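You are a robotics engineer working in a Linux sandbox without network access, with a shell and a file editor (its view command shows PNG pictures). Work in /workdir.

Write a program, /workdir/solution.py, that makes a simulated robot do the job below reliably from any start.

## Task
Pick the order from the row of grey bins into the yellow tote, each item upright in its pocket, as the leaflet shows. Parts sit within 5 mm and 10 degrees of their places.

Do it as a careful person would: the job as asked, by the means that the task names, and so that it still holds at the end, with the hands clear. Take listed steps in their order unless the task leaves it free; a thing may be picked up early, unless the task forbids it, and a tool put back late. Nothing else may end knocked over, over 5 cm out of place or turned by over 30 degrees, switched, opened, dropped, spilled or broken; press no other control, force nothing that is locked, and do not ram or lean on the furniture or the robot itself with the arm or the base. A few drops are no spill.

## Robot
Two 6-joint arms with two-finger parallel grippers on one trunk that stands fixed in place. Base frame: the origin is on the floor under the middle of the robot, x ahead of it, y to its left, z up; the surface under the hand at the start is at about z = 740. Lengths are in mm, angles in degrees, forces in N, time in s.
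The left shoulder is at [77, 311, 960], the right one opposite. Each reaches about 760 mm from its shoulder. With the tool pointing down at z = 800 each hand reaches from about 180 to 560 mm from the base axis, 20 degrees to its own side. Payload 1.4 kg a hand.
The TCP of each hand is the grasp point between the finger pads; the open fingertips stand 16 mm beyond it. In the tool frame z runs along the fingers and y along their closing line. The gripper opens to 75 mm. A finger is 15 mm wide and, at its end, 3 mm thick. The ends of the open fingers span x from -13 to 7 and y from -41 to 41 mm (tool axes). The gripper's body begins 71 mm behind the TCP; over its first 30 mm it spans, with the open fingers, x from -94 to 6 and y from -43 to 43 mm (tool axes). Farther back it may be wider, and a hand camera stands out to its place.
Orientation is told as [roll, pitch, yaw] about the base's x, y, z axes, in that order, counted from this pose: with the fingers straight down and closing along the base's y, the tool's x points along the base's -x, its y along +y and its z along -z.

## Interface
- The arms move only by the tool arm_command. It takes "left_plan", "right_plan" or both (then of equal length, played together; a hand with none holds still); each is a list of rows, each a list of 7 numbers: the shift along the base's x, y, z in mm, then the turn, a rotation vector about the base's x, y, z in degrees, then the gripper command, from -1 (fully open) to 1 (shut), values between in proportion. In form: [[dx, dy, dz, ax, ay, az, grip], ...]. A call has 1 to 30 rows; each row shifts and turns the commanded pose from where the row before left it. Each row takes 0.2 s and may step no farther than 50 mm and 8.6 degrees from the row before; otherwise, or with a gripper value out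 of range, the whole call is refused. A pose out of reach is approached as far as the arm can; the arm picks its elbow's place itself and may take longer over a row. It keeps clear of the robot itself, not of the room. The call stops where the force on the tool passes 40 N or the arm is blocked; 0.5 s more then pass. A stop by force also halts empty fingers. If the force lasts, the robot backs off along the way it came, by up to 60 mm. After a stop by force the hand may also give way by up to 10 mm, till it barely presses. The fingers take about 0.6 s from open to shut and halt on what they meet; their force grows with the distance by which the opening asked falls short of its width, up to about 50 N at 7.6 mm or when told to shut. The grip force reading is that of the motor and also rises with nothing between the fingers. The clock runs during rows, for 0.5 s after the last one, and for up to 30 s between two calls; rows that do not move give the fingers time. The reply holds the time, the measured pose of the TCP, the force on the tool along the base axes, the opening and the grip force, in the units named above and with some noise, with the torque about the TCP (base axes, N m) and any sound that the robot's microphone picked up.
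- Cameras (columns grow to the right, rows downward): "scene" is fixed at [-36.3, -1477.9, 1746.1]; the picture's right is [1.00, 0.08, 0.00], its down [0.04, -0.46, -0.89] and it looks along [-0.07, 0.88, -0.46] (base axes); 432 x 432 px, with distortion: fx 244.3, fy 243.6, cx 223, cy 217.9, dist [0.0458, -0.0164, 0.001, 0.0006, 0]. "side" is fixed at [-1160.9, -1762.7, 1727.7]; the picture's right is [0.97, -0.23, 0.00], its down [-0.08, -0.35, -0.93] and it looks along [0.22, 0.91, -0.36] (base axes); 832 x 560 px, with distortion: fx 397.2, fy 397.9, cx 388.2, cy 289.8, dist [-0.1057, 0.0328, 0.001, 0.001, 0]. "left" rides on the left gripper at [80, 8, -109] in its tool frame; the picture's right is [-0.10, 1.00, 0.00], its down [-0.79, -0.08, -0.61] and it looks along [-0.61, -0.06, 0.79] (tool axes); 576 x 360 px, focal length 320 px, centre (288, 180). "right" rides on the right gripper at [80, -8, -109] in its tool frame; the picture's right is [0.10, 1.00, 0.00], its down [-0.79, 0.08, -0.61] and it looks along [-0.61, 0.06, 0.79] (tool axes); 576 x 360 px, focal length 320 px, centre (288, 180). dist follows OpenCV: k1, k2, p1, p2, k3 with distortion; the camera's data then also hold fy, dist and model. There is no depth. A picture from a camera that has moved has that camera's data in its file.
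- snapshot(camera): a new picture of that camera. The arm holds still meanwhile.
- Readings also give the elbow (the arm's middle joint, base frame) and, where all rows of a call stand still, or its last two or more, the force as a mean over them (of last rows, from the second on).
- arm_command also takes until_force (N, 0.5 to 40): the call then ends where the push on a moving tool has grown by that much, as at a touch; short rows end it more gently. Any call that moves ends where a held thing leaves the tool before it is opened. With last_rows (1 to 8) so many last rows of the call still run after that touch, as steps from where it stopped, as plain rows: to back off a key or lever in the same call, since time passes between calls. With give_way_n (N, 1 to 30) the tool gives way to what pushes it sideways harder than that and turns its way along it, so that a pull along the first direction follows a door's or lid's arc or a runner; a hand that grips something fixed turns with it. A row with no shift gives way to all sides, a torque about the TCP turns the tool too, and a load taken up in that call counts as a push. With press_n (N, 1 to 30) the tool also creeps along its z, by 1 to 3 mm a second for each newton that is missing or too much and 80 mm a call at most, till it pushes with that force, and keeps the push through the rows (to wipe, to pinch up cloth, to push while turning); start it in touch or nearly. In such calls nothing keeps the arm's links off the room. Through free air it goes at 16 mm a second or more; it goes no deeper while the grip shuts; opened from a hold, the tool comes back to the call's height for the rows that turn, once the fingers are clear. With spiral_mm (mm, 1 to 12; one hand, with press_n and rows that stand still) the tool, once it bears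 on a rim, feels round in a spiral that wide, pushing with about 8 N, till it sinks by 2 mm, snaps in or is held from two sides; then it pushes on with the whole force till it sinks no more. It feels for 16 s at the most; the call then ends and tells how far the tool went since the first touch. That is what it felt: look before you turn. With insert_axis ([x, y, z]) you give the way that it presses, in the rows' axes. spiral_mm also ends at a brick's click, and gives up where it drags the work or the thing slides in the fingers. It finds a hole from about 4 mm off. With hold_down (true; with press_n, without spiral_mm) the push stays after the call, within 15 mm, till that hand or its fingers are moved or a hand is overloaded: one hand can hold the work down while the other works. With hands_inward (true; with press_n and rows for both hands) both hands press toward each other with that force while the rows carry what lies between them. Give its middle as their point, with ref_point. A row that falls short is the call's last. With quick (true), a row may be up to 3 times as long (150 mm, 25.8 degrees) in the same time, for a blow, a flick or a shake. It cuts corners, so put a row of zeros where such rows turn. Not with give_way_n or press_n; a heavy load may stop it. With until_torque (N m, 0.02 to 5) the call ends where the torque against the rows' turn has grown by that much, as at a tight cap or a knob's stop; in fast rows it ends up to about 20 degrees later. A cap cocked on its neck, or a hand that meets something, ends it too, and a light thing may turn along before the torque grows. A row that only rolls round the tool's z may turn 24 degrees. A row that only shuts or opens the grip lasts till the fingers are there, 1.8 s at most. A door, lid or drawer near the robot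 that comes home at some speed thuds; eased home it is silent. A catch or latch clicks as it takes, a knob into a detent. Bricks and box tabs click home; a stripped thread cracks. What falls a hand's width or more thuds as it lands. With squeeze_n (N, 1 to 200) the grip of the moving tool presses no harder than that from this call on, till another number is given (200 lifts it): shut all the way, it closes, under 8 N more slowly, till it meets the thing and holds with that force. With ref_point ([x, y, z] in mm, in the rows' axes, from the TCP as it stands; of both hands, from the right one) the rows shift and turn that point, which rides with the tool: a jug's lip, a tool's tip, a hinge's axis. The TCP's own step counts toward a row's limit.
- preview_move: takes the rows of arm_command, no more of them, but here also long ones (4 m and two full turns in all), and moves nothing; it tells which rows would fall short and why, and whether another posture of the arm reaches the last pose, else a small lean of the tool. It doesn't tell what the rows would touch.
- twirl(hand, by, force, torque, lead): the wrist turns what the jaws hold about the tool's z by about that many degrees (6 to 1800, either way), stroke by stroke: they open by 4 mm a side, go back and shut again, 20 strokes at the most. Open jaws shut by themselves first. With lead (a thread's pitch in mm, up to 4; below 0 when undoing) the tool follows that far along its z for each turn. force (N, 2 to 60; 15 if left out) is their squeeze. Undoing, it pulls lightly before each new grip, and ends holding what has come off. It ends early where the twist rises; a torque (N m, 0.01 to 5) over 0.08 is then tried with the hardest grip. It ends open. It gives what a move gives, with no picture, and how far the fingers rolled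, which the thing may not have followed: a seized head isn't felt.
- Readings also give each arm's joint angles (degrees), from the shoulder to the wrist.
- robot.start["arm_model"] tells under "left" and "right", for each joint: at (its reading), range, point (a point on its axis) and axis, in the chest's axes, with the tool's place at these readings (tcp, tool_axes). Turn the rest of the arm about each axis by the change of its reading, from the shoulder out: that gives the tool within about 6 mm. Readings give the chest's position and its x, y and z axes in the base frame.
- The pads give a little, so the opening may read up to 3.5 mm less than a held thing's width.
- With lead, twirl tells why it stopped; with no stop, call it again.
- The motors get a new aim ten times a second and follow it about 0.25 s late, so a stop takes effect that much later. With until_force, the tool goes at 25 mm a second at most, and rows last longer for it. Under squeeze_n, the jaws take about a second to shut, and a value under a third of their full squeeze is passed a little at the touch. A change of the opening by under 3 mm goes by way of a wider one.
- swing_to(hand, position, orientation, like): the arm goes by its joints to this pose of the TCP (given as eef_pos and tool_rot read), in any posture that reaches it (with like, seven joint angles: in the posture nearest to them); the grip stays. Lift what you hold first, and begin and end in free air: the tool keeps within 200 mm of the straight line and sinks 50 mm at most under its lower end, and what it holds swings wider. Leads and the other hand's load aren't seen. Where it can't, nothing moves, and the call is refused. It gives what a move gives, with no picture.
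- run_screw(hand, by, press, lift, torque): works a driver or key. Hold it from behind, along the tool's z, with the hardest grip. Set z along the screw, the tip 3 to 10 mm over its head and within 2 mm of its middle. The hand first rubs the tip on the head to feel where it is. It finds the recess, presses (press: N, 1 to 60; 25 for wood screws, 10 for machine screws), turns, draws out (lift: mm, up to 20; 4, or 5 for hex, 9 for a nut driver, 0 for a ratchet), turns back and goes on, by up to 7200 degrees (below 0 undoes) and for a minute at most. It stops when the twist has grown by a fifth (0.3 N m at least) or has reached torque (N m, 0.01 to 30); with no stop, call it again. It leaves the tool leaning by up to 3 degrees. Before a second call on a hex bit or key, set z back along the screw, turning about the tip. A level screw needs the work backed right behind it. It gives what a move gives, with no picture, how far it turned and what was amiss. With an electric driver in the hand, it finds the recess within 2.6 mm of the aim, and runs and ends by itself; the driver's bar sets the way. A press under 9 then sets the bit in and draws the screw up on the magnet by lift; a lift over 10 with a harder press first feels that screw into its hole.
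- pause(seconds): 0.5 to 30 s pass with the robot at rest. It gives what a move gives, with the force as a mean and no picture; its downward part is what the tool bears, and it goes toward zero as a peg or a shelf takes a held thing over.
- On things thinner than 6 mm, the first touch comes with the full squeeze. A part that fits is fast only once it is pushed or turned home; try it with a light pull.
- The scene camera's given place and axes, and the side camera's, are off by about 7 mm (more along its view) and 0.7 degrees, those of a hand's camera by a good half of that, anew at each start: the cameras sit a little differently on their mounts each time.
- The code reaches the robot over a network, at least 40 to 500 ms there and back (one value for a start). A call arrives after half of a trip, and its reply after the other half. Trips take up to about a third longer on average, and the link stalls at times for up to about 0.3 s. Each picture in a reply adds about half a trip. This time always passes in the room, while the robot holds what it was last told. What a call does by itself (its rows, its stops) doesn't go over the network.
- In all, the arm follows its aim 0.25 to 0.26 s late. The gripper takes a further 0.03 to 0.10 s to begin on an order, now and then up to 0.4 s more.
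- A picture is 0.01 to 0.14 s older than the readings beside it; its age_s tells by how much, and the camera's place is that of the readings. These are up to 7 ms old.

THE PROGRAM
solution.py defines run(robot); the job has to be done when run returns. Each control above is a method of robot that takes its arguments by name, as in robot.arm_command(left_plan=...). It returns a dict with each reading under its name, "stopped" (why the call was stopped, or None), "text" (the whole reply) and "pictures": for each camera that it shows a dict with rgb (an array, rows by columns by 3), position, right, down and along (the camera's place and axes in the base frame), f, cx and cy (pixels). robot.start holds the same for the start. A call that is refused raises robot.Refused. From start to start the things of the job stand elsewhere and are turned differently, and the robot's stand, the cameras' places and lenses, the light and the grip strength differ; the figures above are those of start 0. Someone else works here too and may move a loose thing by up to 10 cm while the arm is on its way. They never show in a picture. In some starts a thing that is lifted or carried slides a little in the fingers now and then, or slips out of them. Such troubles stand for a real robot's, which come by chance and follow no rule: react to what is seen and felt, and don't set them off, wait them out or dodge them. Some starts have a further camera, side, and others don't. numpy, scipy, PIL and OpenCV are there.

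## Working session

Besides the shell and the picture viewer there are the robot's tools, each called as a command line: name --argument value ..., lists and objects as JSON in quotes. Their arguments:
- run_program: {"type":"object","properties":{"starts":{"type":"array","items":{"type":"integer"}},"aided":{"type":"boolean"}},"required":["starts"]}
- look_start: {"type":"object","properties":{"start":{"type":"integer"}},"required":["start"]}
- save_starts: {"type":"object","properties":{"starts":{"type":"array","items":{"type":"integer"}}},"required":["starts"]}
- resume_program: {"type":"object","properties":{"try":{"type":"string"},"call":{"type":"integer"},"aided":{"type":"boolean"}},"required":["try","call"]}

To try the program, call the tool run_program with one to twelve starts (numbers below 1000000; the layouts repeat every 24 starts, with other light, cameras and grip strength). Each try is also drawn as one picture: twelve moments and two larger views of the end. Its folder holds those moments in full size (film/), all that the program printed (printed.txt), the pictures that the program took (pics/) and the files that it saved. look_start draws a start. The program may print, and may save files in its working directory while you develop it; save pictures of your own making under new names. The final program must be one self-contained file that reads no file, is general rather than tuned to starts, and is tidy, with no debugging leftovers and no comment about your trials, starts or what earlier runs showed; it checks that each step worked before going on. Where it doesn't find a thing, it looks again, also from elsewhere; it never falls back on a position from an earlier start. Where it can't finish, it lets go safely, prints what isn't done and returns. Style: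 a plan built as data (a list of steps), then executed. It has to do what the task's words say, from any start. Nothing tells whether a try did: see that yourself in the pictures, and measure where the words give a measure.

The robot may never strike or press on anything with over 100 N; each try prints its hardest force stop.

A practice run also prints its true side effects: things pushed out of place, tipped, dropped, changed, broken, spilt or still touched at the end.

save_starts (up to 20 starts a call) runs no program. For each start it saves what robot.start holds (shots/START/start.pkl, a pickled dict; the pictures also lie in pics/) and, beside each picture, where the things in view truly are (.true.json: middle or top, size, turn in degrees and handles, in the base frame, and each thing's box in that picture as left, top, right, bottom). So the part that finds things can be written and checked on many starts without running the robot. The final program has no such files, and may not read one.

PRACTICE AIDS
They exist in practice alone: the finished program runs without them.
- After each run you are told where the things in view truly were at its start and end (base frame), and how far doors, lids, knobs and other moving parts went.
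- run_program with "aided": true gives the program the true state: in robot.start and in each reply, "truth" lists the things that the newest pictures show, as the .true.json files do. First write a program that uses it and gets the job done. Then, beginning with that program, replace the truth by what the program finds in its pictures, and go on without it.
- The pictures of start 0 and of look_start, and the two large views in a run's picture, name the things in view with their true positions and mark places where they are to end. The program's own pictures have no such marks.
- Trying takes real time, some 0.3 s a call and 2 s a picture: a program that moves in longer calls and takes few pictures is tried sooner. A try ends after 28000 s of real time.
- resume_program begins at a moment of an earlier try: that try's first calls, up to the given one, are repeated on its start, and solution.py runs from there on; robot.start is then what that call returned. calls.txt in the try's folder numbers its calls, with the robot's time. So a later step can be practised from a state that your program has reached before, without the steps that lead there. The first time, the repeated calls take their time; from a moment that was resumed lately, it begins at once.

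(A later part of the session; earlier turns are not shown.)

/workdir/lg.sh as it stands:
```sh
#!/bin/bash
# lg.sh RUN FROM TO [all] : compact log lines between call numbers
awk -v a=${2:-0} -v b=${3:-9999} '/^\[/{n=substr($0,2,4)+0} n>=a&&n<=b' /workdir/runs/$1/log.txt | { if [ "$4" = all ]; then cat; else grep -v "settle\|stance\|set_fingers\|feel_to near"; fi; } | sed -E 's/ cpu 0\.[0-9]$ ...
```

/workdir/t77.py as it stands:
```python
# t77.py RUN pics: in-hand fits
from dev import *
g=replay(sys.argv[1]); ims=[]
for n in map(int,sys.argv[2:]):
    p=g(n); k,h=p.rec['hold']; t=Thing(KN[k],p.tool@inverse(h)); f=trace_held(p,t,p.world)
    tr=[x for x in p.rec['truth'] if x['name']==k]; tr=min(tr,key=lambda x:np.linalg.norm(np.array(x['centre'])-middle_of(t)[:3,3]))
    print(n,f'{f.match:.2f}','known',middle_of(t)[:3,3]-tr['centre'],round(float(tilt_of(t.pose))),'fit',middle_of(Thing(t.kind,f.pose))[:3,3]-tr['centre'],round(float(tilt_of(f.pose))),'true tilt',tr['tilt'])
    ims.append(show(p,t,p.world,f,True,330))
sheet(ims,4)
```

run_program --starts '[55,58,59,60,61,62,66,69,65,53]' --aided true

```text
start 55: the program ran to its end; ended at 889 s after 434 calls; force stops 0; side effects: none; picture: runs/029_start55/film.png
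truly, at the start (base frame, mm): order tote middle [651.0, 92.0, 762.0], turned -89.0 degrees; mint tin middle [371.0, 36.0, 787.0], turned -100.0 degrees; mint tin middle [434.0, -51.0, 787.0], turned -127.0 degrees; vitamin jar middle [575.0, 514.0, 783.0], turned -158.0 degrees; crayon box middle [608.0, -121.0, 786.0], turned -4.0 degrees; crayon box middle [521.0, -433.0, 786.0], turned 61.0 degrees; vitamin jar middle [332.0, 368.0, 783.0], turned -65.0 degrees; vitamin jar middle [668.0, 373.0, 783.0], turned -76.0 degrees; mint tin middle [440.0, 33.0, 787.0], turned -44.0 degrees; fairy light box middle [456.0, 241.0, 789.0], turned -180.0 degrees; fairy light box middle [397.0, 169.0, 789.0], turned -90.0 degrees; zinc jar middle [393.0, 481.0, 787.0], turned -70.0 degrees; chalk box middle [461.0, -294.0, 786.0], turned -86.0 degrees; fourth pick bin middle [428.0, -250.0, 772.0], turned -90.0 degrees; first pick bin middle [428.0, 440.0, 772.0], turned -90.0 degrees; second pick bin middle [431.0, 215.0, 772.0], turned -90.0 degrees
truly, at the end (base frame, mm): order tote middle [651.0, 92.0, 762.0], turned -89.0 degrees; mint tin middle [693.0, 92.0, 789.0], turned -89.0 degrees; mint tin middle [604.0, 228.0, 789.0], turned -128.0 degrees; vitamin jar middle [691.0, 161.0, 789.0], turned 161.0 degrees; crayon box middle [608.0, 24.0, 792.0], turned -89.0 degrees; crayon box middle [609.0, -47.0, 792.0], turned 91.0 degrees; vitamin jar middle [607.0, 92.0, 789.0], turned -74.0 degrees; vitamin jar middle [691.0, 229.0, 789.0], turned -120.0 degrees; mint tin middle [606.0, 161.0, 789.0], turned -48.0 degrees; fairy light box middle [694.0, 25.0, 791.0], turned -179.0 degrees; fairy light box middle [695.0, -46.0, 791.0], turned -88.0 degrees; zinc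 jar middle [393.0, 481.0, 787.0], turned -70.0 degrees; first pick bin middle [428.0, 440.0, 772.0], turned -90.0 degrees; chalk box middle [461.0, -294.0, 786.0], turned -86.0 degrees; fourth pick bin middle [428.0, -250.0, 772.0], turned -90.0 degrees; second pick bin middle [431.0, 215.0, 772.0], turned -90.0 degrees

start 58: the program ran to its end; ended at 721 s after 451 calls; force stops 0; side effects: none; picture: runs/029_start58/film.png
truly, at the start (base frame, mm): order tote middle [595.0, 23.0, 762.0], turned 92.0 degrees; mint tin middle [292.0, -39.0, 783.0], turned 170.0 degrees; mint tin middle [422.0, -161.0, 787.0], turned -124.0 degrees; vitamin jar middle [403.0, 271.0, 787.0], turned -39.0 degrees; crayon box middle [378.0, -293.0, 790.0], turned -150.0 degrees; crayon box middle [553.0, -311.0, 786.0], turned -10.0 degrees; vitamin jar middle [659.0, 260.0, 783.0], turned -87.0 degrees; vitamin jar middle [511.0, 399.0, 783.0], turned 96.0 degrees; mint tin middle [676.0, -229.0, 783.0], turned 169.0 degrees; fairy light box middle [379.0, 158.0, 789.0], turned -125.0 degrees; fairy light box middle [341.0, 61.0, 789.0], turned -89.0 degrees; liquorice tin middle [354.0, -164.0, 787.0], turned -136.0 degrees; zinc jar middle [373.0, 400.0, 787.0], turned -90.0 degrees; third pick bin middle [389.0, -118.0, 772.0], turned -89.0 degrees; fourth pick bin middle [361.0, -345.0, 772.0], turned -89.0 degrees; chalk box middle [395.0, -389.0, 786.0], turned -85.0 degrees
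truly, at the end (base frame, mm): order tote middle [595.0, 23.0, 762.0], turned 92.0 degrees; mint tin middle [551.0, 24.0, 789.0], turned 114.0 degrees; mint tin middle [638.0, -46.0, 789.0], turned -117.0 degrees; vitamin jar middle [554.0, -116.0, 789.0], turned -52.0 degrees; crayon box middle [632.0, 163.0, 792.0], turned -89.0 degrees; crayon box middle [634.0, 94.0, 792.0], turned 92.0 degrees; vitamin jar middle [636.0, 25.0, 789.0], turned -117.0 degrees; vitamin jar middle [552.0, -46.0, 789.0], turned 69.0 degrees; mint tin middle [640.0, -115.0, 789.0], turned -174.0 degrees; fairy light box middle [548.0, 90.0, 791.0], turned -88.0 degrees; fairy light box middle [546.0, 160.0, 791.0], turned -88.0 degrees; zinc jar middle [373.0, 400.0, 787.0], turned -90.0 degrees; chalk box middle [395.0, -389.0, 786.0], turned -85.0 degrees; fourth pick bin middle [361.0, -345.0, 772.0], turned -89.0 degrees; first pick bin middle [391.0, 350.0, 772.0], turned -110.0 degrees; liquorice tin middle [354.0, -164.0, 787.0], turned -136.0 degrees

start 59: the program ran to its end; ended at 689 s after 414 calls; force stops 0; side effects: none; picture: runs/029_start59/film.png
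truly, at the start (base frame, mm): order tote middle [612.0, -3.0, 762.0], turned -95.0 degrees; mint tin middle [345.0, -71.0, 787.0], turned -102.0 degrees; mint tin middle [405.0, -177.0, 787.0], turned -3.0 degrees; vitamin jar middle [568.0, 268.0, 783.0], turned -17.0 degrees; crayon box middle [614.0, -286.0, 786.0], turned 137.0 degrees; crayon box middle [401.0, -462.0, 786.0], turned 5.0 degrees; vitamin jar middle [481.0, 274.0, 783.0], turned 27.0 degrees; vitamin jar middle [335.0, 320.0, 787.0], turned 12.0 degrees; mint tin middle [533.0, -239.0, 783.0], turned 66.0 degrees; fairy light box middle [390.0, 136.0, 789.0], turned -58.0 degrees; fairy light box middle [343.0, 64.0, 789.0], turned -90.0 degrees; bulb box middle [411.0, 67.0, 783.0], turned -88.0 degrees; second pick bin middle [378.0, 110.0, 772.0], turned -90.0 degrees; chalk box middle [396.0, -394.0, 786.0], turned -81.0 degrees; fourth pick bin middle [359.0, -353.0, 772.0], turned -85.0 degrees; third pick bin middle [375.0, -114.0, 772.0], turned -94.0 degrees
truly, at the end (base frame, mm): order tote middle [612.0, -3.0, 762.0], turned -95.0 degrees; mint tin middle [653.0, -6.0, 789.0], turned -101.0 degrees; mint tin middle [575.0, 68.0, 789.0], turned 10.0 degrees; vitamin jar middle [568.0, 0.0, 789.0], turned -46.0 degrees; crayon box middle [562.0, -70.0, 792.0], turned -95.0 degrees; crayon box middle [556.0, -137.0, 792.0], turned 85.0 degrees; vitamin jar middle [661.0, 60.0, 789.0], turned 23.0 degrees; vitamin jar middle [666.0, 131.0, 789.0], turned 55.0 degrees; mint tin middle [579.0, 137.0, 789.0], turned 49.0 degrees; fairy light box middle [641.0, -145.0, 791.0], turned -95.0 degrees; fairy light box middle [648.0, -77.0, 791.0], turned -95.0 degrees; zinc jar middle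 [333.0, 392.0, 787.0], turned -77.0 degrees; chalk box middle [396.0, -394.0, 786.0], turned -81.0 degrees; first pick bin middle [362.0, 347.0, 772.0], turned -97.0 degrees; fourth pick bin middle [359.0, -353.0, 772.0], turned -85.0 degrees; liquorice tin middle [337.0, -157.0, 787.0], turned -141.0 degrees

start 60: the program ran to its end; ended at 743 s after 469 calls; force stops 0; side effects: none; picture: runs/029_start60/film.png
truly, at the start (base frame, mm): order tote middle [663.0, -3.0, 762.0], turned -88.0 degrees; mint tin middle [383.0, -75.0, 787.0], turned -91.0 degrees; mint tin middle [471.0, -173.0, 787.0], turned -144.0 degrees; vitamin jar middle [577.0, 400.0, 783.0], turned 170.0 degrees; crayon box middle [521.0, -371.0, 790.0], turned -98.0 degrees; crayon box middle [645.0, -322.0, 786.0], turned -66.0 degrees; vitamin jar middle [373.0, 330.0, 787.0], turned -94.0 degrees; mint tin middle [451.0, -67.0, 787.0], turned -36.0 degrees; fairy light box middle [462.0, 140.0, 789.0], turned -17.0 degrees; fairy light box middle [394.0, 185.0, 789.0], turned 91.0 degrees; zinc jar middle [373.0, 415.0, 787.0], turned -70.0 degrees; first pick bin middle [407.0, 374.0, 772.0], turned -91.0 degrees; fourth pick bin middle [515.0, -438.0, 772.0], turned -80.0 degrees; chalk box middle [555.0, -476.0, 786.0], turned -76.0 degrees; liquorice tin middle [391.0, -160.0, 787.0], turned -131.0 degrees; second pick bin middle [431.0, 121.0, 772.0], turned -90.0 degrees
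truly, at the end (base frame, mm): order tote middle [627.0, 0.0, 762.0], turned -86.0 degrees; mint tin middle [573.0, 136.0, 789.0], turned -135.0 degrees; mint tin middle [668.0, 4.0, 789.0], turned -132.0 degrees; vitamin jar middle [664.0, 72.0, 789.0], turned 136.0 degrees; crayon box middle [591.0, -139.0, 792.0], turned -86.0 degrees; crayon box middle [587.0, -70.0, 792.0], turned -86.0 degrees; vitamin jar middle [584.0, -2.0, 789.0], turned -113.0 degrees; vitamin jar middle [659.0, 141.0, 789.0], turned 85.0 degrees; mint tin middle [577.0, 66.0, 789.0], turned -39.0 degrees; fairy light box middle [678.0, -133.0, 791.0], turned -86.0 degrees; fairy light box middle [673.0, -64.0, 791.0], turned 95.0 degrees; zinc jar middle [373.0, 415.0, 787.0], turned -70.0 degrees; first pick bin middle [407.0, 374.0, 772.0], turned -91.0 degrees; fourth pick bin middle [515.0, -438.0, 772.0], turned -80.0 degrees; chalk box middle [555.0, -476.0, 786.0], turned -76.0 degrees; liquorice tin middle [391.0, -160.0, 787.0], turned -131.0 degrees

start 61: the program ran to its end; ended at 708 s after 403 calls; force stops 0; side effects: none; picture: runs/029_start61/film.png
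truly, at the start (base frame, mm): order tote middle [592.0, -33.0, 762.0], turned 89.0 degrees; mint tin middle [321.0, 51.0, 787.0], turned -97.0 degrees; mint tin middle [389.0, -32.0, 787.0], turned -123.0 degrees; vitamin jar middle [398.0, 439.0, 787.0], turned -89.0 degrees; crayon box middle [399.0, -393.0, 786.0], turned 79.0 degrees; crayon box middle [341.0, -170.0, 790.0], turned 166.0 degrees; vitamin jar middle [576.0, 333.0, 783.0], turned -93.0 degrees; vitamin jar middle [578.0, 461.0, 783.0], turned -144.0 degrees; mint tin middle [390.0, 53.0, 787.0], turned -41.0 degrees; fairy light box middle [364.0, 285.0, 789.0], turned -100.0 degrees; fairy light box middle [435.0, 299.0, 789.0], turned -97.0 degrees; liquorice tin middle [321.0, -35.0, 787.0], turned -136.0 degrees; zinc jar middle [335.0, 530.0, 787.0], turned -74.0 degrees; fourth pick bin middle [378.0, -200.0, 772.0], turned -90.0 degrees; first pick bin middle [366.0, 486.0, 772.0], turned -94.0 degrees; chalk box middle [411.0, -245.0, 786.0], turned -86.0 degrees
truly, at the end (base frame, mm): order tote middle [592.0, -33.0, 762.0], turned 89.0 degrees; mint tin middle [629.0, -173.0, 789.0], turned -86.0 degrees; mint tin middle [547.0, -34.0, 789.0], turned -62.0 degrees; vitamin jar middle [545.0, -168.0, 789.0], turned -161.0 degrees; crayon box middle [636.0, 33.0, 792.0], turned 89.0 degrees; crayon box middle [637.0, 104.0, 792.0], turned -92.0 degrees; vitamin jar middle [545.0, -102.0, 789.0], turned -120.0 degrees; vitamin jar middle [633.0, -34.0, 789.0], turned 142.0 degrees; mint tin middle [631.0, -104.0, 789.0], turned -34.0 degrees; fairy light box middle [551.0, 106.0, 791.0], turned -92.0 degrees; fairy light box middle [549.0, 37.0, 791.0], turned -91.0 degrees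; zinc jar middle [335.0, 530.0, 787.0], turned -74.0 degrees; first pick bin middle [366.0, 486.0, 772.0], turned -94.0 degrees; chalk box middle [411.0, -245.0, 786.0], turned -86.0 degrees; second pick bin middle [390.0, 238.0, 772.0], turned -99.0 degrees; fourth pick bin middle [378.0, -200.0, 772.0], turned -90.0 degrees

start 62: the program ran to its end; ended at 719 s after 415 calls; force stops 0; side effects: none; picture: runs/029_start62/film.png
truly, at the start (base frame, mm): order tote middle [589.0, 133.0, 762.0], turned -93.0 degrees; mint tin middle [535.0, -215.0, 783.0], turned 44.0 degrees; mint tin middle [405.0, -61.0, 787.0], turned -119.0 degrees; vitamin jar middle [541.0, 476.0, 783.0], turned -179.0 degrees; crayon box middle [342.0, -262.0, 790.0], turned 54.0 degrees; crayon box middle [489.0, -437.0, 786.0], turned -40.0 degrees; vitamin jar middle [406.0, 397.0, 787.0], turned 23.0 degrees; vitamin jar middle [673.0, 404.0, 783.0], turned 56.0 degrees; mint tin middle [324.0, 45.0, 787.0], turned -111.0 degrees; fairy light box middle [327.0, 270.0, 789.0], turned -94.0 degrees; fairy light box middle [320.0, 183.0, 789.0], turned -94.0 degrees; bulb box middle [388.0, 182.0, 783.0], turned -91.0 degrees; chalk box middle [411.0, -294.0, 786.0], turned -86.0 degrees; second pick bin middle [357.0, 226.0, 772.0], turned -93.0 degrees; fourth pick bin middle [378.0, -250.0, 772.0], turned -90.0 degrees; first pick bin middle [379.0, 466.0, 772.0], turned -89.0 degrees
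truly, at the end (base frame, mm): order tote middle [589.0, 133.0, 762.0], turned -93.0 degrees; mint tin middle [552.0, 274.0, 789.0], turned 49.0 degrees; mint tin middle [631.0, 131.0, 789.0], turned -134.0 degrees; vitamin jar middle [639.0, 266.0, 789.0], turned 142.0 degrees; crayon box middle [541.0, 64.0, 792.0], turned 87.0 degrees; crayon box middle [537.0, -4.0, 792.0], turned 86.0 degrees; vitamin jar middle [544.0, 135.0, 789.0], turned -103.0 degrees; vitamin jar middle [634.0, 200.0, 789.0], turned 50.0 degrees; mint tin middle [548.0, 204.0, 789.0], turned -77.0 degrees; fairy light box middle [628.0, 60.0, 791.0], turned -93.0 degrees; fairy light box middle [626.0, -7.0, 791.0], turned -3.0 degrees; first pick bin middle [379.0, 466.0, 772.0], turned -89.0 degrees; chalk box middle [411.0, -294.0, 786.0], turned -86.0 degrees; fourth pick bin middle [378.0, -250.0, 772.0], turned -90.0 degrees; second pick bin middle [357.0, 226.0, 772.0], turned -93.0 degrees; bulb box middle [388.0, 182.0, 783.0], turned -91.0 degrees

start 66: the program ran to its end; ended at 689 s after 449 calls; force stops 0; side effects: none; picture: runs/029_start66/film.png
truly, at the start (base frame, mm): order tote middle [503.0, -90.0, 762.0], turned -93.0 degrees; mint tin middle [238.0, -147.0, 787.0], turned -92.0 degrees; mint tin middle [312.0, -225.0, 787.0], turned -119.0 degrees; vitamin jar middle [284.0, 244.0, 787.0], turned 11.0 degrees; crayon box middle [353.0, -510.0, 790.0], turned 175.0 degrees; crayon box middle [363.0, -334.0, 786.0], turned 23.0 degrees; vitamin jar middle [440.0, 450.0, 783.0], turned -19.0 degrees; vitamin jar middle [475.0, 327.0, 783.0], turned 45.0 degrees; mint tin middle [307.0, -141.0, 787.0], turned -37.0 degrees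; fairy light box middle [474.0, 151.0, 785.0], turned 156.0 degrees; fairy light box middle [297.0, 102.0, 789.0], turned -18.0 degrees; zinc jar middle [259.0, 317.0, 787.0], turned -67.0 degrees; liquorice tin middle [245.0, -232.0, 787.0], turned -132.0 degrees; third pick bin middle [276.0, -184.0, 772.0], turned -85.0 degrees; first pick bin middle [295.0, 277.0, 772.0], turned -88.0 degrees; bulb box middle [307.0, 5.0, 783.0], turned -93.0 degrees
truly, at the end (base frame, mm): order tote middle [503.0, -90.0, 762.0], turned -93.0 degrees; mint tin middle [466.0, 51.0, 789.0], turned -141.0 degrees; mint tin middle [546.0, -91.0, 789.0], turned -53.0 degrees; vitamin jar middle [548.0, -23.0, 789.0], turned 5.0 degrees; crayon box middle [453.0, -225.0, 792.0], turned -93.0 degrees; crayon box middle [455.0, -156.0, 792.0], turned 87.0 degrees; vitamin jar middle [551.0, 46.0, 789.0], turned -80.0 degrees; vitamin jar middle [459.0, -86.0, 789.0], turned 2.0 degrees; mint tin middle [462.0, -19.0, 789.0], turned 19.0 degrees; fairy light box middle [541.0, -161.0, 791.0], turned 87.0 degrees; fairy light box middle [540.0, -229.0, 791.0], turned -3.0 degrees; chalk box middle [419.0, -521.0, 786.0], turned -81.0 degrees; zinc jar middle [259.0, 317.0, 787.0], turned -67.0 degrees; fourth pick bin middle [383.0, -480.0, 772.0], turned -85.0 degrees; first pick bin middle [295.0, 277.0, 772.0], turned -88.0 degrees; liquorice tin middle [245.0, -232.0, 787.0], turned -132.0 degrees
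put mint tin 2 into its pocket: the mint tin is not where it was seen

start 69: the program ran to its end; ended at 872 s after 450 calls; force stops 0; side effects: none; picture: runs/029_start69/film.png
truly, at the start (base frame, mm): order tote middle [641.0, 74.0, 762.0], turned 81.0 degrees; mint tin middle [393.0, -27.0, 787.0], turned -98.0 degrees; mint tin middle [459.0, -111.0, 787.0], turned -124.0 degrees; vitamin jar middle [655.0, 385.0, 783.0], turned -51.0 degrees; crayon box middle [467.0, -306.0, 790.0], turned -134.0 degrees; crayon box middle [538.0, -305.0, 790.0], turned -10.0 degrees; vitamin jar middle [439.0, 337.0, 787.0], turned -159.0 degrees; vitamin jar middle [573.0, 526.0, 783.0], turned -42.0 degrees; mint tin middle [462.0, -27.0, 787.0], turned -42.0 degrees; fairy light box middle [425.0, 223.0, 789.0], turned -179.0 degrees; fairy light box middle [570.0, 323.0, 785.0], turned -72.0 degrees; liquorice tin middle [392.0, -113.0, 787.0], turned -137.0 degrees; third pick bin middle [427.0, -68.0, 772.0], turned -90.0 degrees; zinc jar middle [400.0, 431.0, 787.0], turned -70.0 degrees; bulb box middle [439.0, 108.0, 783.0], turned -92.0 degrees; first pick bin middle [435.0, 390.0, 772.0], turned -90.0 degrees
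truly, at the end (base frame, mm): order tote middle [641.0, 74.0, 762.0], turned 81.0 degrees; mint tin middle [659.0, -69.0, 789.0], turned -90.0 degrees; mint tin middle [671.0, -2.0, 789.0], turned -124.0 degrees; vitamin jar middle [587.0, 15.0, 789.0], turned -64.0 degrees; crayon box middle [694.0, 134.0, 792.0], turned -100.0 degrees; crayon box middle [705.0, 204.0, 792.0], turned 80.0 degrees; vitamin jar middle [575.0, -54.0, 789.0], turned 93.0 degrees; vitamin jar middle [683.0, 69.0, 789.0], turned -60.0 degrees; mint tin middle [597.0, 82.0, 789.0], turned -37.0 degrees; fairy light box middle [608.0, 149.0, 791.0], turned -100.0 degrees; fairy light box middle [620.0, 218.0, 791.0], turned -99.0 degrees; zinc jar middle [400.0, 431.0, 787.0], turned -70.0 degrees; first pick bin middle [435.0, 390.0, 772.0], turned -90.0 degrees; chalk box middle [532.0, -369.0, 786.0], turned -97.0 degrees; fourth pick bin middle [508.0, -319.0, 772.0], turned -100.0 degrees; second pick bin middle [410.0, 154.0, 772.0], turned -94.0 degrees

start 65: the program ran to its end; ended at 892 s after 475 calls; force stops 0; side effects: none; picture: runs/029_start65/film.png
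truly, at the start (base frame, mm): order tote middle [715.0, -27.0, 762.0], turned -90.0 degrees; mint tin middle [741.0, -264.0, 783.0], turned 152.0 degrees; mint tin middle [490.0, -158.0, 787.0], turned -124.0 degrees; vitamin jar middle [726.0, 371.0, 783.0], turned 128.0 degrees; crayon box middle [488.0, -304.0, 790.0], turned -146.0 degrees; crayon box middle [563.0, -497.0, 786.0], turned -42.0 degrees; vitamin jar middle [458.0, 305.0, 787.0], turned -12.0 degrees; vitamin jar middle [594.0, 259.0, 783.0], turned 66.0 degrees; mint tin middle [418.0, -83.0, 787.0], turned -158.0 degrees; fairy light box middle [382.0, 49.0, 785.0], turned -4.0 degrees; fairy light box middle [443.0, 64.0, 789.0], turned -90.0 degrees; zinc jar middle [425.0, 395.0, 787.0], turned -68.0 degrees; first pick bin middle [461.0, 355.0, 772.0], turned -89.0 degrees; chalk box middle [508.0, -376.0, 786.0], turned -82.0 degrees; fourth pick bin middle [473.0, -333.0, 772.0], turned -86.0 degrees; liquorice tin middle [422.0, -160.0, 787.0], turned -137.0 degrees
truly, at the end (base frame, mm): order tote middle [675.0, -27.0, 762.0], turned -90.0 degrees; mint tin middle [717.0, -27.0, 789.0], turned 162.0 degrees; mint tin middle [632.0, 44.0, 789.0], turned -158.0 degrees; vitamin jar middle [719.0, 112.0, 789.0], turned 89.0 degrees; crayon box middle [631.0, -96.0, 792.0], turned -90.0 degrees; crayon box middle [630.0, -164.0, 792.0], turned -90.0 degrees; vitamin jar middle [631.0, -27.0, 789.0], turned -68.0 degrees; vitamin jar middle [718.0, 43.0, 789.0], turned 100.0 degrees; mint tin middle [632.0, 112.0, 789.0], turned 166.0 degrees; fairy light box middle [718.0, -98.0, 791.0], turned 0.0 degrees; fairy light box middle [716.0, -163.0, 791.0], turned -90.0 degrees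; zinc jar middle [425.0, 395.0, 787.0], turned -68.0 degrees; first pick bin middle [461.0, 355.0, 772.0], turned -89.0 degrees; chalk box middle [508.0, -376.0, 786.0], turned -82.0 degrees; fourth pick bin middle [473.0, -333.0, 772.0], turned -86.0 degrees; liquorice tin middle [422.0, -160.0, 787.0], turned -137.0 degrees

start 53: the program ran to its end; ended at 696 s after 462 calls; force stops 0; side effects: none; picture: runs/029_start53/film.png
truly, at the start (base frame, mm): order tote middle [597.0, -34.0, 762.0], turned -82.0 degrees; mint tin middle [338.0, -61.0, 787.0], turned -97.0 degrees; mint tin middle [415.0, -136.0, 787.0], turned 138.0 degrees; vitamin jar middle [389.0, 280.0, 787.0], turned -89.0 degrees; crayon box middle [386.0, -503.0, 786.0], turned 69.0 degrees; crayon box middle [515.0, -273.0, 786.0], turned 145.0 degrees; vitamin jar middle [321.0, 285.0, 787.0], turned -97.0 degrees; vitamin jar middle [525.0, 446.0, 783.0], turned -145.0 degrees; mint tin middle [407.0, -60.0, 787.0], turned -41.0 degrees; fairy light box middle [533.0, 237.0, 785.0], turned -173.0 degrees; fairy light box middle [339.0, 96.0, 789.0], turned 160.0 degrees; zinc jar middle [326.0, 370.0, 787.0], turned -74.0 degrees; liquorice tin middle [339.0, -147.0, 787.0], turned -136.0 degrees; first pick bin middle [358.0, 327.0, 772.0], turned -94.0 degrees; third pick bin middle [373.0, -101.0, 772.0], turned -89.0 degrees; fourth pick bin middle [378.0, -350.0, 772.0], turned -90.0 degrees
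truly, at the end (base frame, mm): order tote middle [597.0, -34.0, 762.0], turned -82.0 degrees; mint tin middle [534.0, 98.0, 789.0], turned -140.0 degrees; mint tin middle [638.0, -27.0, 789.0], turned 137.0 degrees; vitamin jar middle [553.0, -39.0, 789.0], turned -122.0 degrees; crayon box middle [563.0, -108.0, 792.0], turned 98.0 degrees; crayon box middle [574.0, -176.0, 792.0], turned 98.0 degrees; vitamin jar middle [621.0, 108.0, 789.0], turned -96.0 degrees; vitamin jar middle [629.0, 42.0, 789.0], turned -156.0 degrees; mint tin middle [545.0, 28.0, 789.0], turned -94.0 degrees; fairy light box middle [648.0, -96.0, 791.0], turned 97.0 degrees; fairy light box middle [658.0, -164.0, 791.0], turned -172.0 degrees; zinc jar middle [326.0, 370.0, 787.0], turned -74.0 degrees; chalk box middle [411.0, -395.0, 786.0], turned -86.0 degrees; first pick bin middle [358.0, 327.0, 772.0], turned -94.0 degrees; fourth pick bin middle [378.0, -350.0, 772.0], turned -90.0 degrees; liquorice tin middle [339.0, -147.0, 787.0], turned -136.0 degrees
```

```bash
cd /workdir; python3 judge.py 029; grep -h SLID runs/029_*/log.txt; python3 t81.py 029 | tail -22
```

```text
== 029_start53 [462   696] end cpu 63.9492199 in 10 asides 1 shots 3 short 5 stops 1
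   moved: pic 50 call 254  fairy light box [374.0, 155.0, 789.0] 135.0 tilt 0
== 029_start55 [434   889] end cpu 67.5405538 in 10 asides 1 shots 0 short 6 stops 6
   [187   345] insert False cpu 2.2
   moved: pic 43 call 203  fairy light box [694.0, -298.0, 785.0] -92.0 tilt 0
== 029_start58 [451   721] end cpu 69.6019585 in 10 asides 2 shots 2 short 7 stops 2
   moved: pic 65 call 370  crayon box [395.0, -96.0, 790.0] 45.0 tilt 0
== 029_start59 [414   689] end cpu 62.8638911 in 10 asides 0 shots 2 short 6 stops 7
== 029_start60 [469   743] end cpu 57.7483896 in 10 asides 0 shots 3 short 9 stops 6
   moved: pic 21 call 101  order tote [627.0, 0.0, 762.0] -86.0 tilt 0
== 029_start61 [403   708] end cpu 64.7144958 in 10 asides 0 shots 2 short 3 stops 5
== 029_start62 [415   719] end cpu 62.7912692 in 10 asides 0 shots 2 short 5 stops 4
== 029_start65 [475   892] end cpu 59.2055099 in 10 asides 0 shots 4 short 14 stops 14
   moved: pic 21 call 102  order tote [699.0, -26.0, 762.0] -90.0 tilt 0
   moved: pic 22 call 127  order tote [686.0, -27.0, 762.0] -90.0 tilt 0
   moved: pic 23 call 147  order tote [675.0, -27.0, 762.0] -90.0 tilt 0
== 029_start66 [449   688] end cpu 95.3343933 in 10 asides 0 shots 3 short 4 stops 3
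   [275   434] PRINT put mint tin 2 into its pocket: the mint tin is not where it was seen
   moved: pic 52 call 272  mint tin [303.0, -213.0, 787.0] -40.0 tilt 0
== 029_start69 [450   871] end cpu 63.4971151 in 10 asides 2 shots 4 short 6 stops 10
   moved: pic 65 call 364  crayon box [392.0, -244.0, 786.0] 45.0 tilt 0
[ 99   139]   SLID pic 24 match 0.82 tilt 1 [-1.5  1.  -7.9  0.4  0.1 -1.7]
[169   251]   SLID pic 36 match 0.93 tilt 1 [-1.4  1.1 -7.   0.3 -0.8 -0.3]
[184   339]   SLID pic 38 match 0.68 tilt 2 [-7.4 -1.3 -1.6 -0.8  4.7  0.9]
[187   345]   SLID pic 39 match 0.75 tilt 1 [-9.  -1.2 -2.3 -1.3  7.7  1.8]
[190   350]   SLID pic 40 match 0.78 tilt 0 [ 18.    2.7   6.6   2.  -11.7  -1. ]
[419   672]   SLID pic 74 match 0.89 tilt 1 [  2.4 -10.2   0.   -7.4  -1.4   1. ]
[217   355]   SLID pic 43 match 0.86 tilt 1 [  4.6   2.  -11.3   1.   -2.7   1.7]
[332   565]   SLID pic 61 match 0.87 tilt 0 [ 3.2 -0.2 -6.6 -0.  -1.  -0. ]
[395   670]   SLID pic 72 match 0.94 tilt 4 [ 5.8  0.1 -8.2  0.  -4.7  0.4]
55 pic 76 cray OK lean 56 rise 7 diff [ 1.3 -4.2] load [ 0.8 -1.8 -0.1] prior [ 0.9 -1.9] fit [ 0.8 -1.6] 0.93 tilt 1 tote [-0.5  2.4] [-0.5  2.4] 0.00 n 0 yaw 0.0
59 pic 65 cray OK lean 35 rise 0 diff [ 4.9 -0.3] load [ 2.3  0.3 -1.7] prior [3.4 0.2] fit [0.2 0.5] 0.91 tilt 1 tote [-2.4 -1. ] [-2.6  0.7] 0.89 n 47 yaw 0.0
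60 pic 72 cray NO lean 70 rise 0 diff [-4.5 -2.1] load [-1.7 -1.3 -0.6] prior [-1.8 -1.3] fit [-1.5 -1.3] 0.93 tilt 1 tote [2.8 0.8] [2.8 0.8] 0.00 n 0 yaw -1.0
60 pic 76 cray OK lean 78 rise 7 diff [-2.6 -3.1] load [-2.5  0.  -2.6] prior [-2.6  0. ] fit [-2.5  0.1] 0.93 tilt 0 tote [0.  3.1] [0.  3.1] 0.00 n 0 yaw 0.0
61 pic 69 cray OK lean 60 rise 0 diff [-1.7  3.1] load [-2.4  1.3  1.7] prior [-2.7  1.2] fit [-1.7  1.3] 0.88 tilt 0 tote [-0.7 -1.8] [-0.7 -1.8] 0.00 n 0 yaw 0.0
62 pic 56 mint OK lean 65 rise 0 diff [-2.9  2. ] load [-0.7  0.1  2.1] prior [-0.9  0.1] fit [-0.5 -0. ] 0.53 tilt 1 tote [ 2.  -1.3] [ 2.1 -1.9] 0.87 n 66 
all 101 used [1.4 1.2] tote before [1.6 1.8] tote fit [1.4 1.2] load prior [1.5 1.2] load fit [1.5 1.2]
n<30 29 used [1.7 1.8] tote before [1.7 2. ] tote fit [1.7 1.8] load prior [1.8 1.8] load fit [1.8 1.8]
30-70 31 used [1.6 0.8] tote before [1.9 2. ] tote fit [1.5 0.8] load prior [1.7 0.8] load fit [1.5 0.8]
n>70 41 used [1.  0.7] tote before [1.3 1.5] tote fit [1.  0.7] load prior [1.1 0.8] load fit [1.3 0.7]
```

```bash
cd /workdir && W=170 ./lg.sh 029_start55 170 215; python3 t77.py 029_start55 38 39 40 41 74; W=170 ./lg.sh 029_start60 415 470 all | cut -c1-170
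```

```text
[170 312] refresh fai(454,242,-0|0.00) fai(396,169,-0|0.00) min(370,37,6|0.00) loose 7
[170 312] find_again fai(396,169,-0|0.00) [396. 169.3 789.] [0. 0. 10.]
[170 312] choose_grip (2, 1) right Grip(lean=60, depth=12, quarter=0, short=0.0) True
[175 324] trace fit_near pic 37 fairy l match 0.75 n 30 change [2.2 -0.8 0.5 0. 0. -0.1] at [398.3 168.5 744.5]
[184 339] SLID pic 38 match 0.68 tilt 2 [-7.4 -1.3 -1.6 -0.8 4.7 0.9]
[187 345] SLID pic 39 match 0.75 tilt 1 [-9. -1.2 -2.3 -1.3 7.7 1.8]
[187 345] bring_over 3 1 0 None cpu 2.2
[187 345] insert False cpu 2.2
[190 350] SLID pic 40 match 0.78 tilt 0 [18. 2.7 6.6 2. -11.7 -1.]
[193 353] held pic 41 match 0.83 tilt 1 [0.7 0.1 0.4 0.2 -1.1 0.3]
[196 359] held pic 42 match 0.85 tilt 0 [4.1 -0.1 1.3 0. -3.2 0.]
[196 359] bring_over 1 120 0 cost 0.0 open 53.0 rise 0.0 [692.6 -295.9 818.2] hd -2 lean 59 clear [30.3] room 51.4
[198 363] feel_to SHORT 4 r miss [2.3 0.6 3.2] [-0.1 -0.5 -0.] F [-1.0, 0.0, 2.7] q [0. 54. 82. -17. -1. 3.]
[200 367] stand_aside fai(698,-294,0|0.00)
[200 367] choose_thing fai(698,-294,0|0.00) (2, 1)
[203 370] refresh fai(695,-298,-4|0.00) loose 7
[203 370] find_again fai(695,-298,-4|0.00) [694.7 -298.1 785.] [0. 0. 10.]
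[203 370] choose_grip (2, 1) right Grip(lean=60, depth=12, quarter=0, short=0.0) True
[207 376] trace fit_near pic 44 fairy l match 0.74 n 25 change [-1.1 2.1 1.3 -0. 0. 0.7] at [693.6 -296. 741.3]
[215 392] held pic 45 match 0.78 tilt 2 [4.5 0.1 -0.9 0.3 -1.7 -0.4]
38 0.70 known [-1.3  1.4  1.6] 2 fit [-3.1  0.5 -0.4] 3 true tilt 2
39 0.76 known [-4.9  1.  -0.1] 1 fit [-7.6  0.9 -2.7] 8 true tilt 5
40 0.76 known [-7.   2.3 -3.1] 0 fit [1.8 3.4 2.4] 11 true tilt 12
41 0.82 known [2.  2.1 0.9] 1 fit [2.  2.  1.3] 2 true tilt 2
[416 669] trace find_tote pic 73 tote match 0.76 n 87 change [-2.7 2. -0. -0. 0. 0.] at [626.3 3.3 740.]
[419 672] SLID pic 74 match 0.89 tilt 1 [2.4 -10.2 0. -7.4 -1.4 1.]
[422 674] held pic 75 match 0.94 tilt 0 [-0.1 0. 0. 0.1 0. 0.1]
[423 678] feel_to near r miss [-0.1 -0.1 -0.9] [0. 0.2 0.] F [-1.1, -0.2, 0.5] q [20. 42. 111. -45. -15. 4.]
[425 678] held pic 76 match 0.93 tilt 0 [0. 0.1 0. 0. -0.1 0.3]
[425 678] bring_over 3 1 0 cost 6.5 open 61.0 rise 7.0 [593.8 -137.4 836.5] hd -2 lean 78 clear [12.] room 37.0
[425 678] trace lower_into pic 76 tote match 0.00 n 0 change [0. 0. 0. -0. 0. -0.] at [626.3 3.3 740.]
[428 681] settle r miss [-0.6 0.3 -0.1] [0.2 -0.3 0.] F [-1.4, -1.0, -0.4] q [21. 43. 112. -48. -16. 4.]
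[429 682] feel_to near r miss [0.2 -1.3 -0.1] [0.3 0.1 0.1] F [-1.2, -0.3, 0.8] q [20. 45. 112. -50. -15. 4.]
[430 684] feel_to near r miss [0.4 0.4 -0.2] [-0.1 0.1 -0.1] F [-1.8, -0.9, 0.5] q [21. 47. 112. -51. -15. 4.]
[430 684] lower_into True
[431 685] set_fingers r 61.0 60.7 0.0
[431 685] insert True
[435 690] trace find_tote pic 77 tote match 0.93 n 129 change [-0.4 -0.6 -0.2 -0.1 0.1 0.] at [625.9 2.7 739.8]
[435 690] trace sits_right pic 77 crayon match 0.95 n 83 change [0.8 3.3 -1.2 0.7 -1.5 0.4] at [594.3 -134.8 744.9]
[435 690] fill ========= crayon box 2
[435 690] choose_thing cra(644,-324,114|0.00) (1, -1)
[438 692] refresh cra(645,-322,114|0.00) loose 1
[438 692] find_again cra(645,-322,114|0.00) [645.2 -322.3 786.] [0. 0. 10.]
[438 692] choose_grip (1, -1) right Grip(lean=40, depth=18, quarter=90, short=0.0) True
[438 692] stance cost 0.4 open 74.0 rise 0.0 [645.2 -322.3 814.] hd 24 lean 40 clear [37.5] room 22.5
[442 700] trace fit_near pic 79 crayon match 0.96 n 51 change [-0.3 -3.6 0.1 0.2 -0.1 -0.2] at [644.9 -325.9 740.1]
[443 702] settle r miss [0.1 -0.1 -1.] [-0.1 -0.1 -0.1] F [6.7, -0.7, 1.1] q [-6. 61. 47. 41. 20. -25.]
[444 704] feel_to near r miss [-0.7 -0.2 0.8] [-0.2 0. -0.1] F [-3.3, 0.8, 1.4] q [-6. 63. 53. 34. 20. -25.]
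[444 704] settle r miss [-0.7 -0.2 0.8] [-0.2 0. -0.1] F [-3.3, 0.8, 1.4] q [-6. 63. 53. 34. 20. -25.]
[445 706] set_fingers r 0.0 50.8 30.1
[450 719] held pic 80 match 0.94 tilt 1 [0.1 0.1 -3. -0.7 0. -0.3]
[451 724] feel_to near r miss [-2.3 -0.8 -1.7] [0.4 0.8 -0.4] F [0.3, -0.2, 0.4] q [25. 54. 57. 36. -13. 15.]
[453 724] held pic 81 match 0.94 tilt 1 [0.1 -0.2 -1.9 -0.5 -0. -0.3]
[453 724] bring_over 3 1 0 cost 2.3 open 61.0 rise 0.0 [587.7 -69.3 822.7] hd 5 lean 40 clear [5.3] room 33.2
[453 724] trace lower_into pic 81 tote match 0.00 n 0 change [0. -0. 0. -0. -0. -0.] at [625.9 2.7 739.8]
[457 728] settle r miss [0.8 -0.4 1.5] [0. -0. 0.2] F [-0.5, -0.5, -2.3] q [25. 54. 59. 33. -12. 15.]
[458 730] feel_to near r miss [-1.3 -0.4 3.3] [-0.2 -0.3 0.1] F [-5.6, -2.8, -0.4] q [25. 54. 63. 29. -12. 15.]
[459 731] feel_to near r miss [0.7 0.5 1.3] [-0. -0.2 0.] F [-1.8, -1.4, 0.3] q [25. 55. 65. 27. -12. 15.]
[460 732] feel_to near r miss [-0.1 -0.3 0.1] [0. 0.1 -0.] F [0.2, 0.2, 1.6] q [25. 56. 65. 25. -12. 15.]
[460 732] lower_into True
[461 734] set_fingers r 61.0 61.1 0.1
[461 734] insert True
[468 738] shots 5
[468 738] trace find_tote pic 82 tote match 0.87 n 97 change [0.2 -0.2 -0.3 -0. 0. -0.] at [626.1 2.5 739.7]
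[468 738] trace sits_right pic 82 crayon match 0.92 n 81 change [0.4 1.8 -0.2 -0.2 -1.7 -0.6] at [588.8 -67.7 745.8]
[469 743] end cpu 57.748389674Traceback (most recent call last):
  File "/workdir/t77.py", line 5, in <module>
    p=g(n); k,h=p.rec['hold']; t=Thing(KN[k],p.tool@inverse(h)); f=trace_held(p,t,p.world)
            ^^^
TypeError: cannot unpack non-iterable NoneType object
```

View /workdir/tmp/m.png

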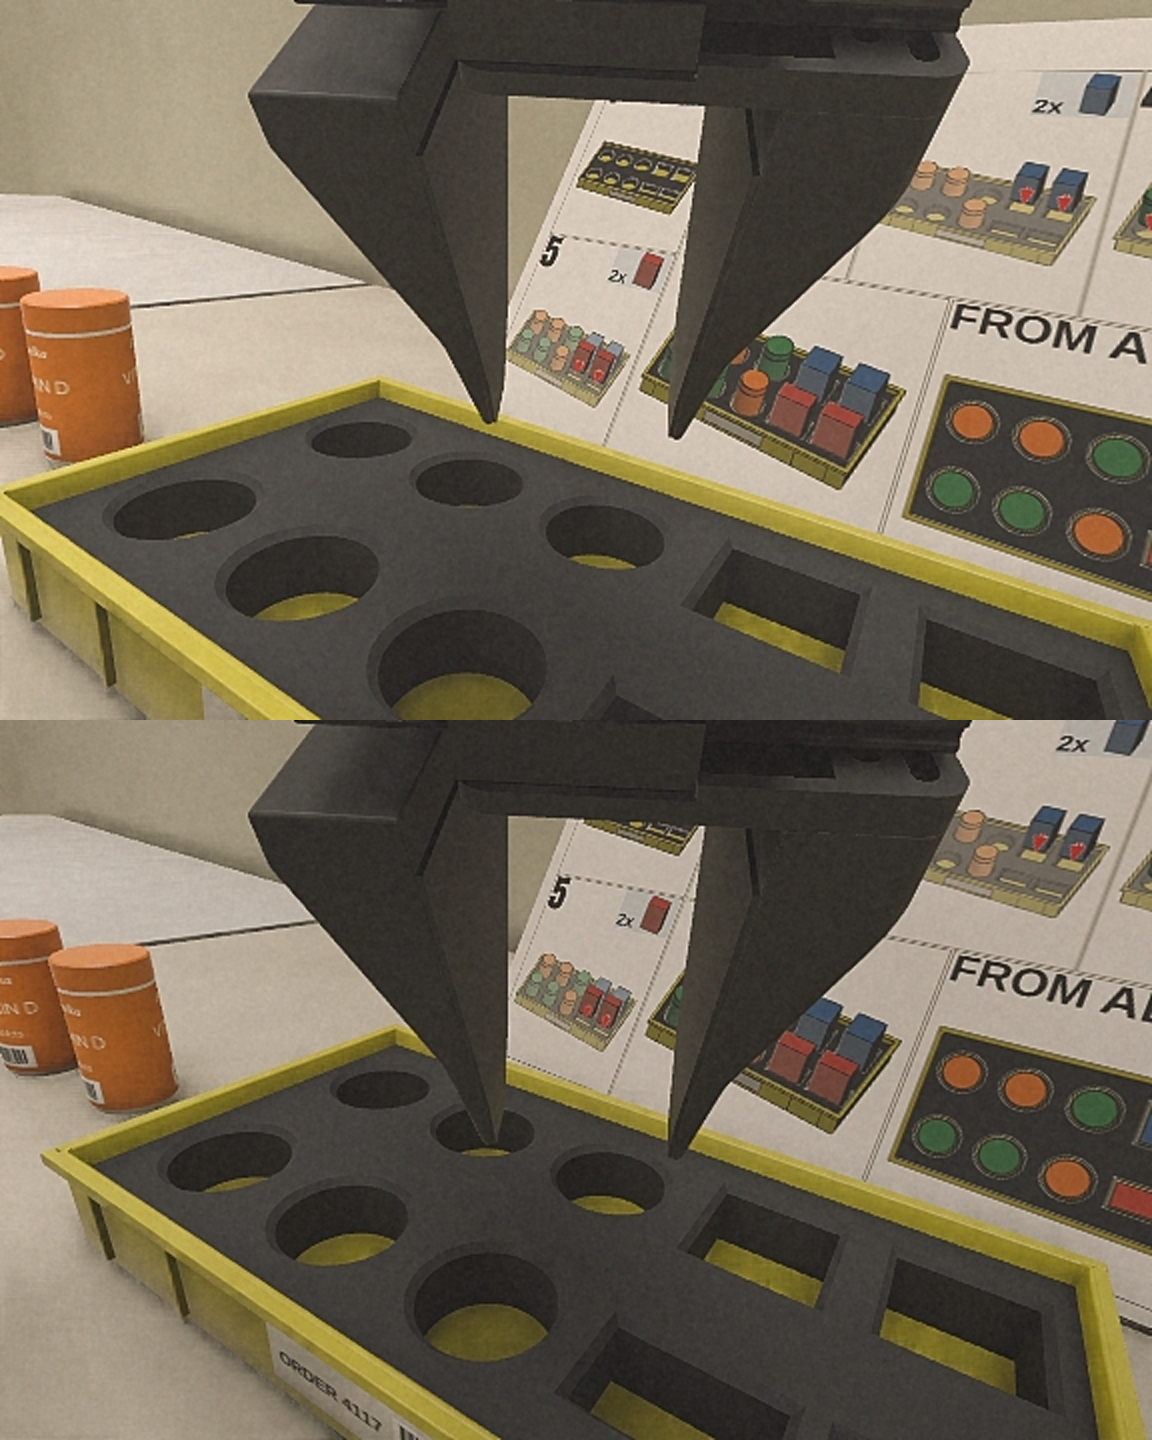

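```bash
cd /workdir && python3 t77.py 029_start55 38 39 40 41 42 45
```

```text
38 0.70 known [-1.3  1.4  1.6] 2 fit [-3.1  0.5 -0.4] 3 true tilt 2
39 0.76 known [-4.9  1.  -0.1] 1 fit [-7.6  0.9 -2.7] 8 true tilt 5
40 0.76 known [-7.   2.3 -3.1] 0 fit [1.8 3.4 2.4] 11 true tilt 12
41 0.82 known [2.  2.1 0.9] 1 fit [2.  2.  1.3] 2 true tilt 2
42 0.75 known [2.4 1.8 0.6] 0 fit [4.1 1.8 1.8] 3 true tilt 0
45 0.71 known [-2.5  0.9  3.1] 2 fit [1.2 0.9 2.6] 4 true tilt 2
```

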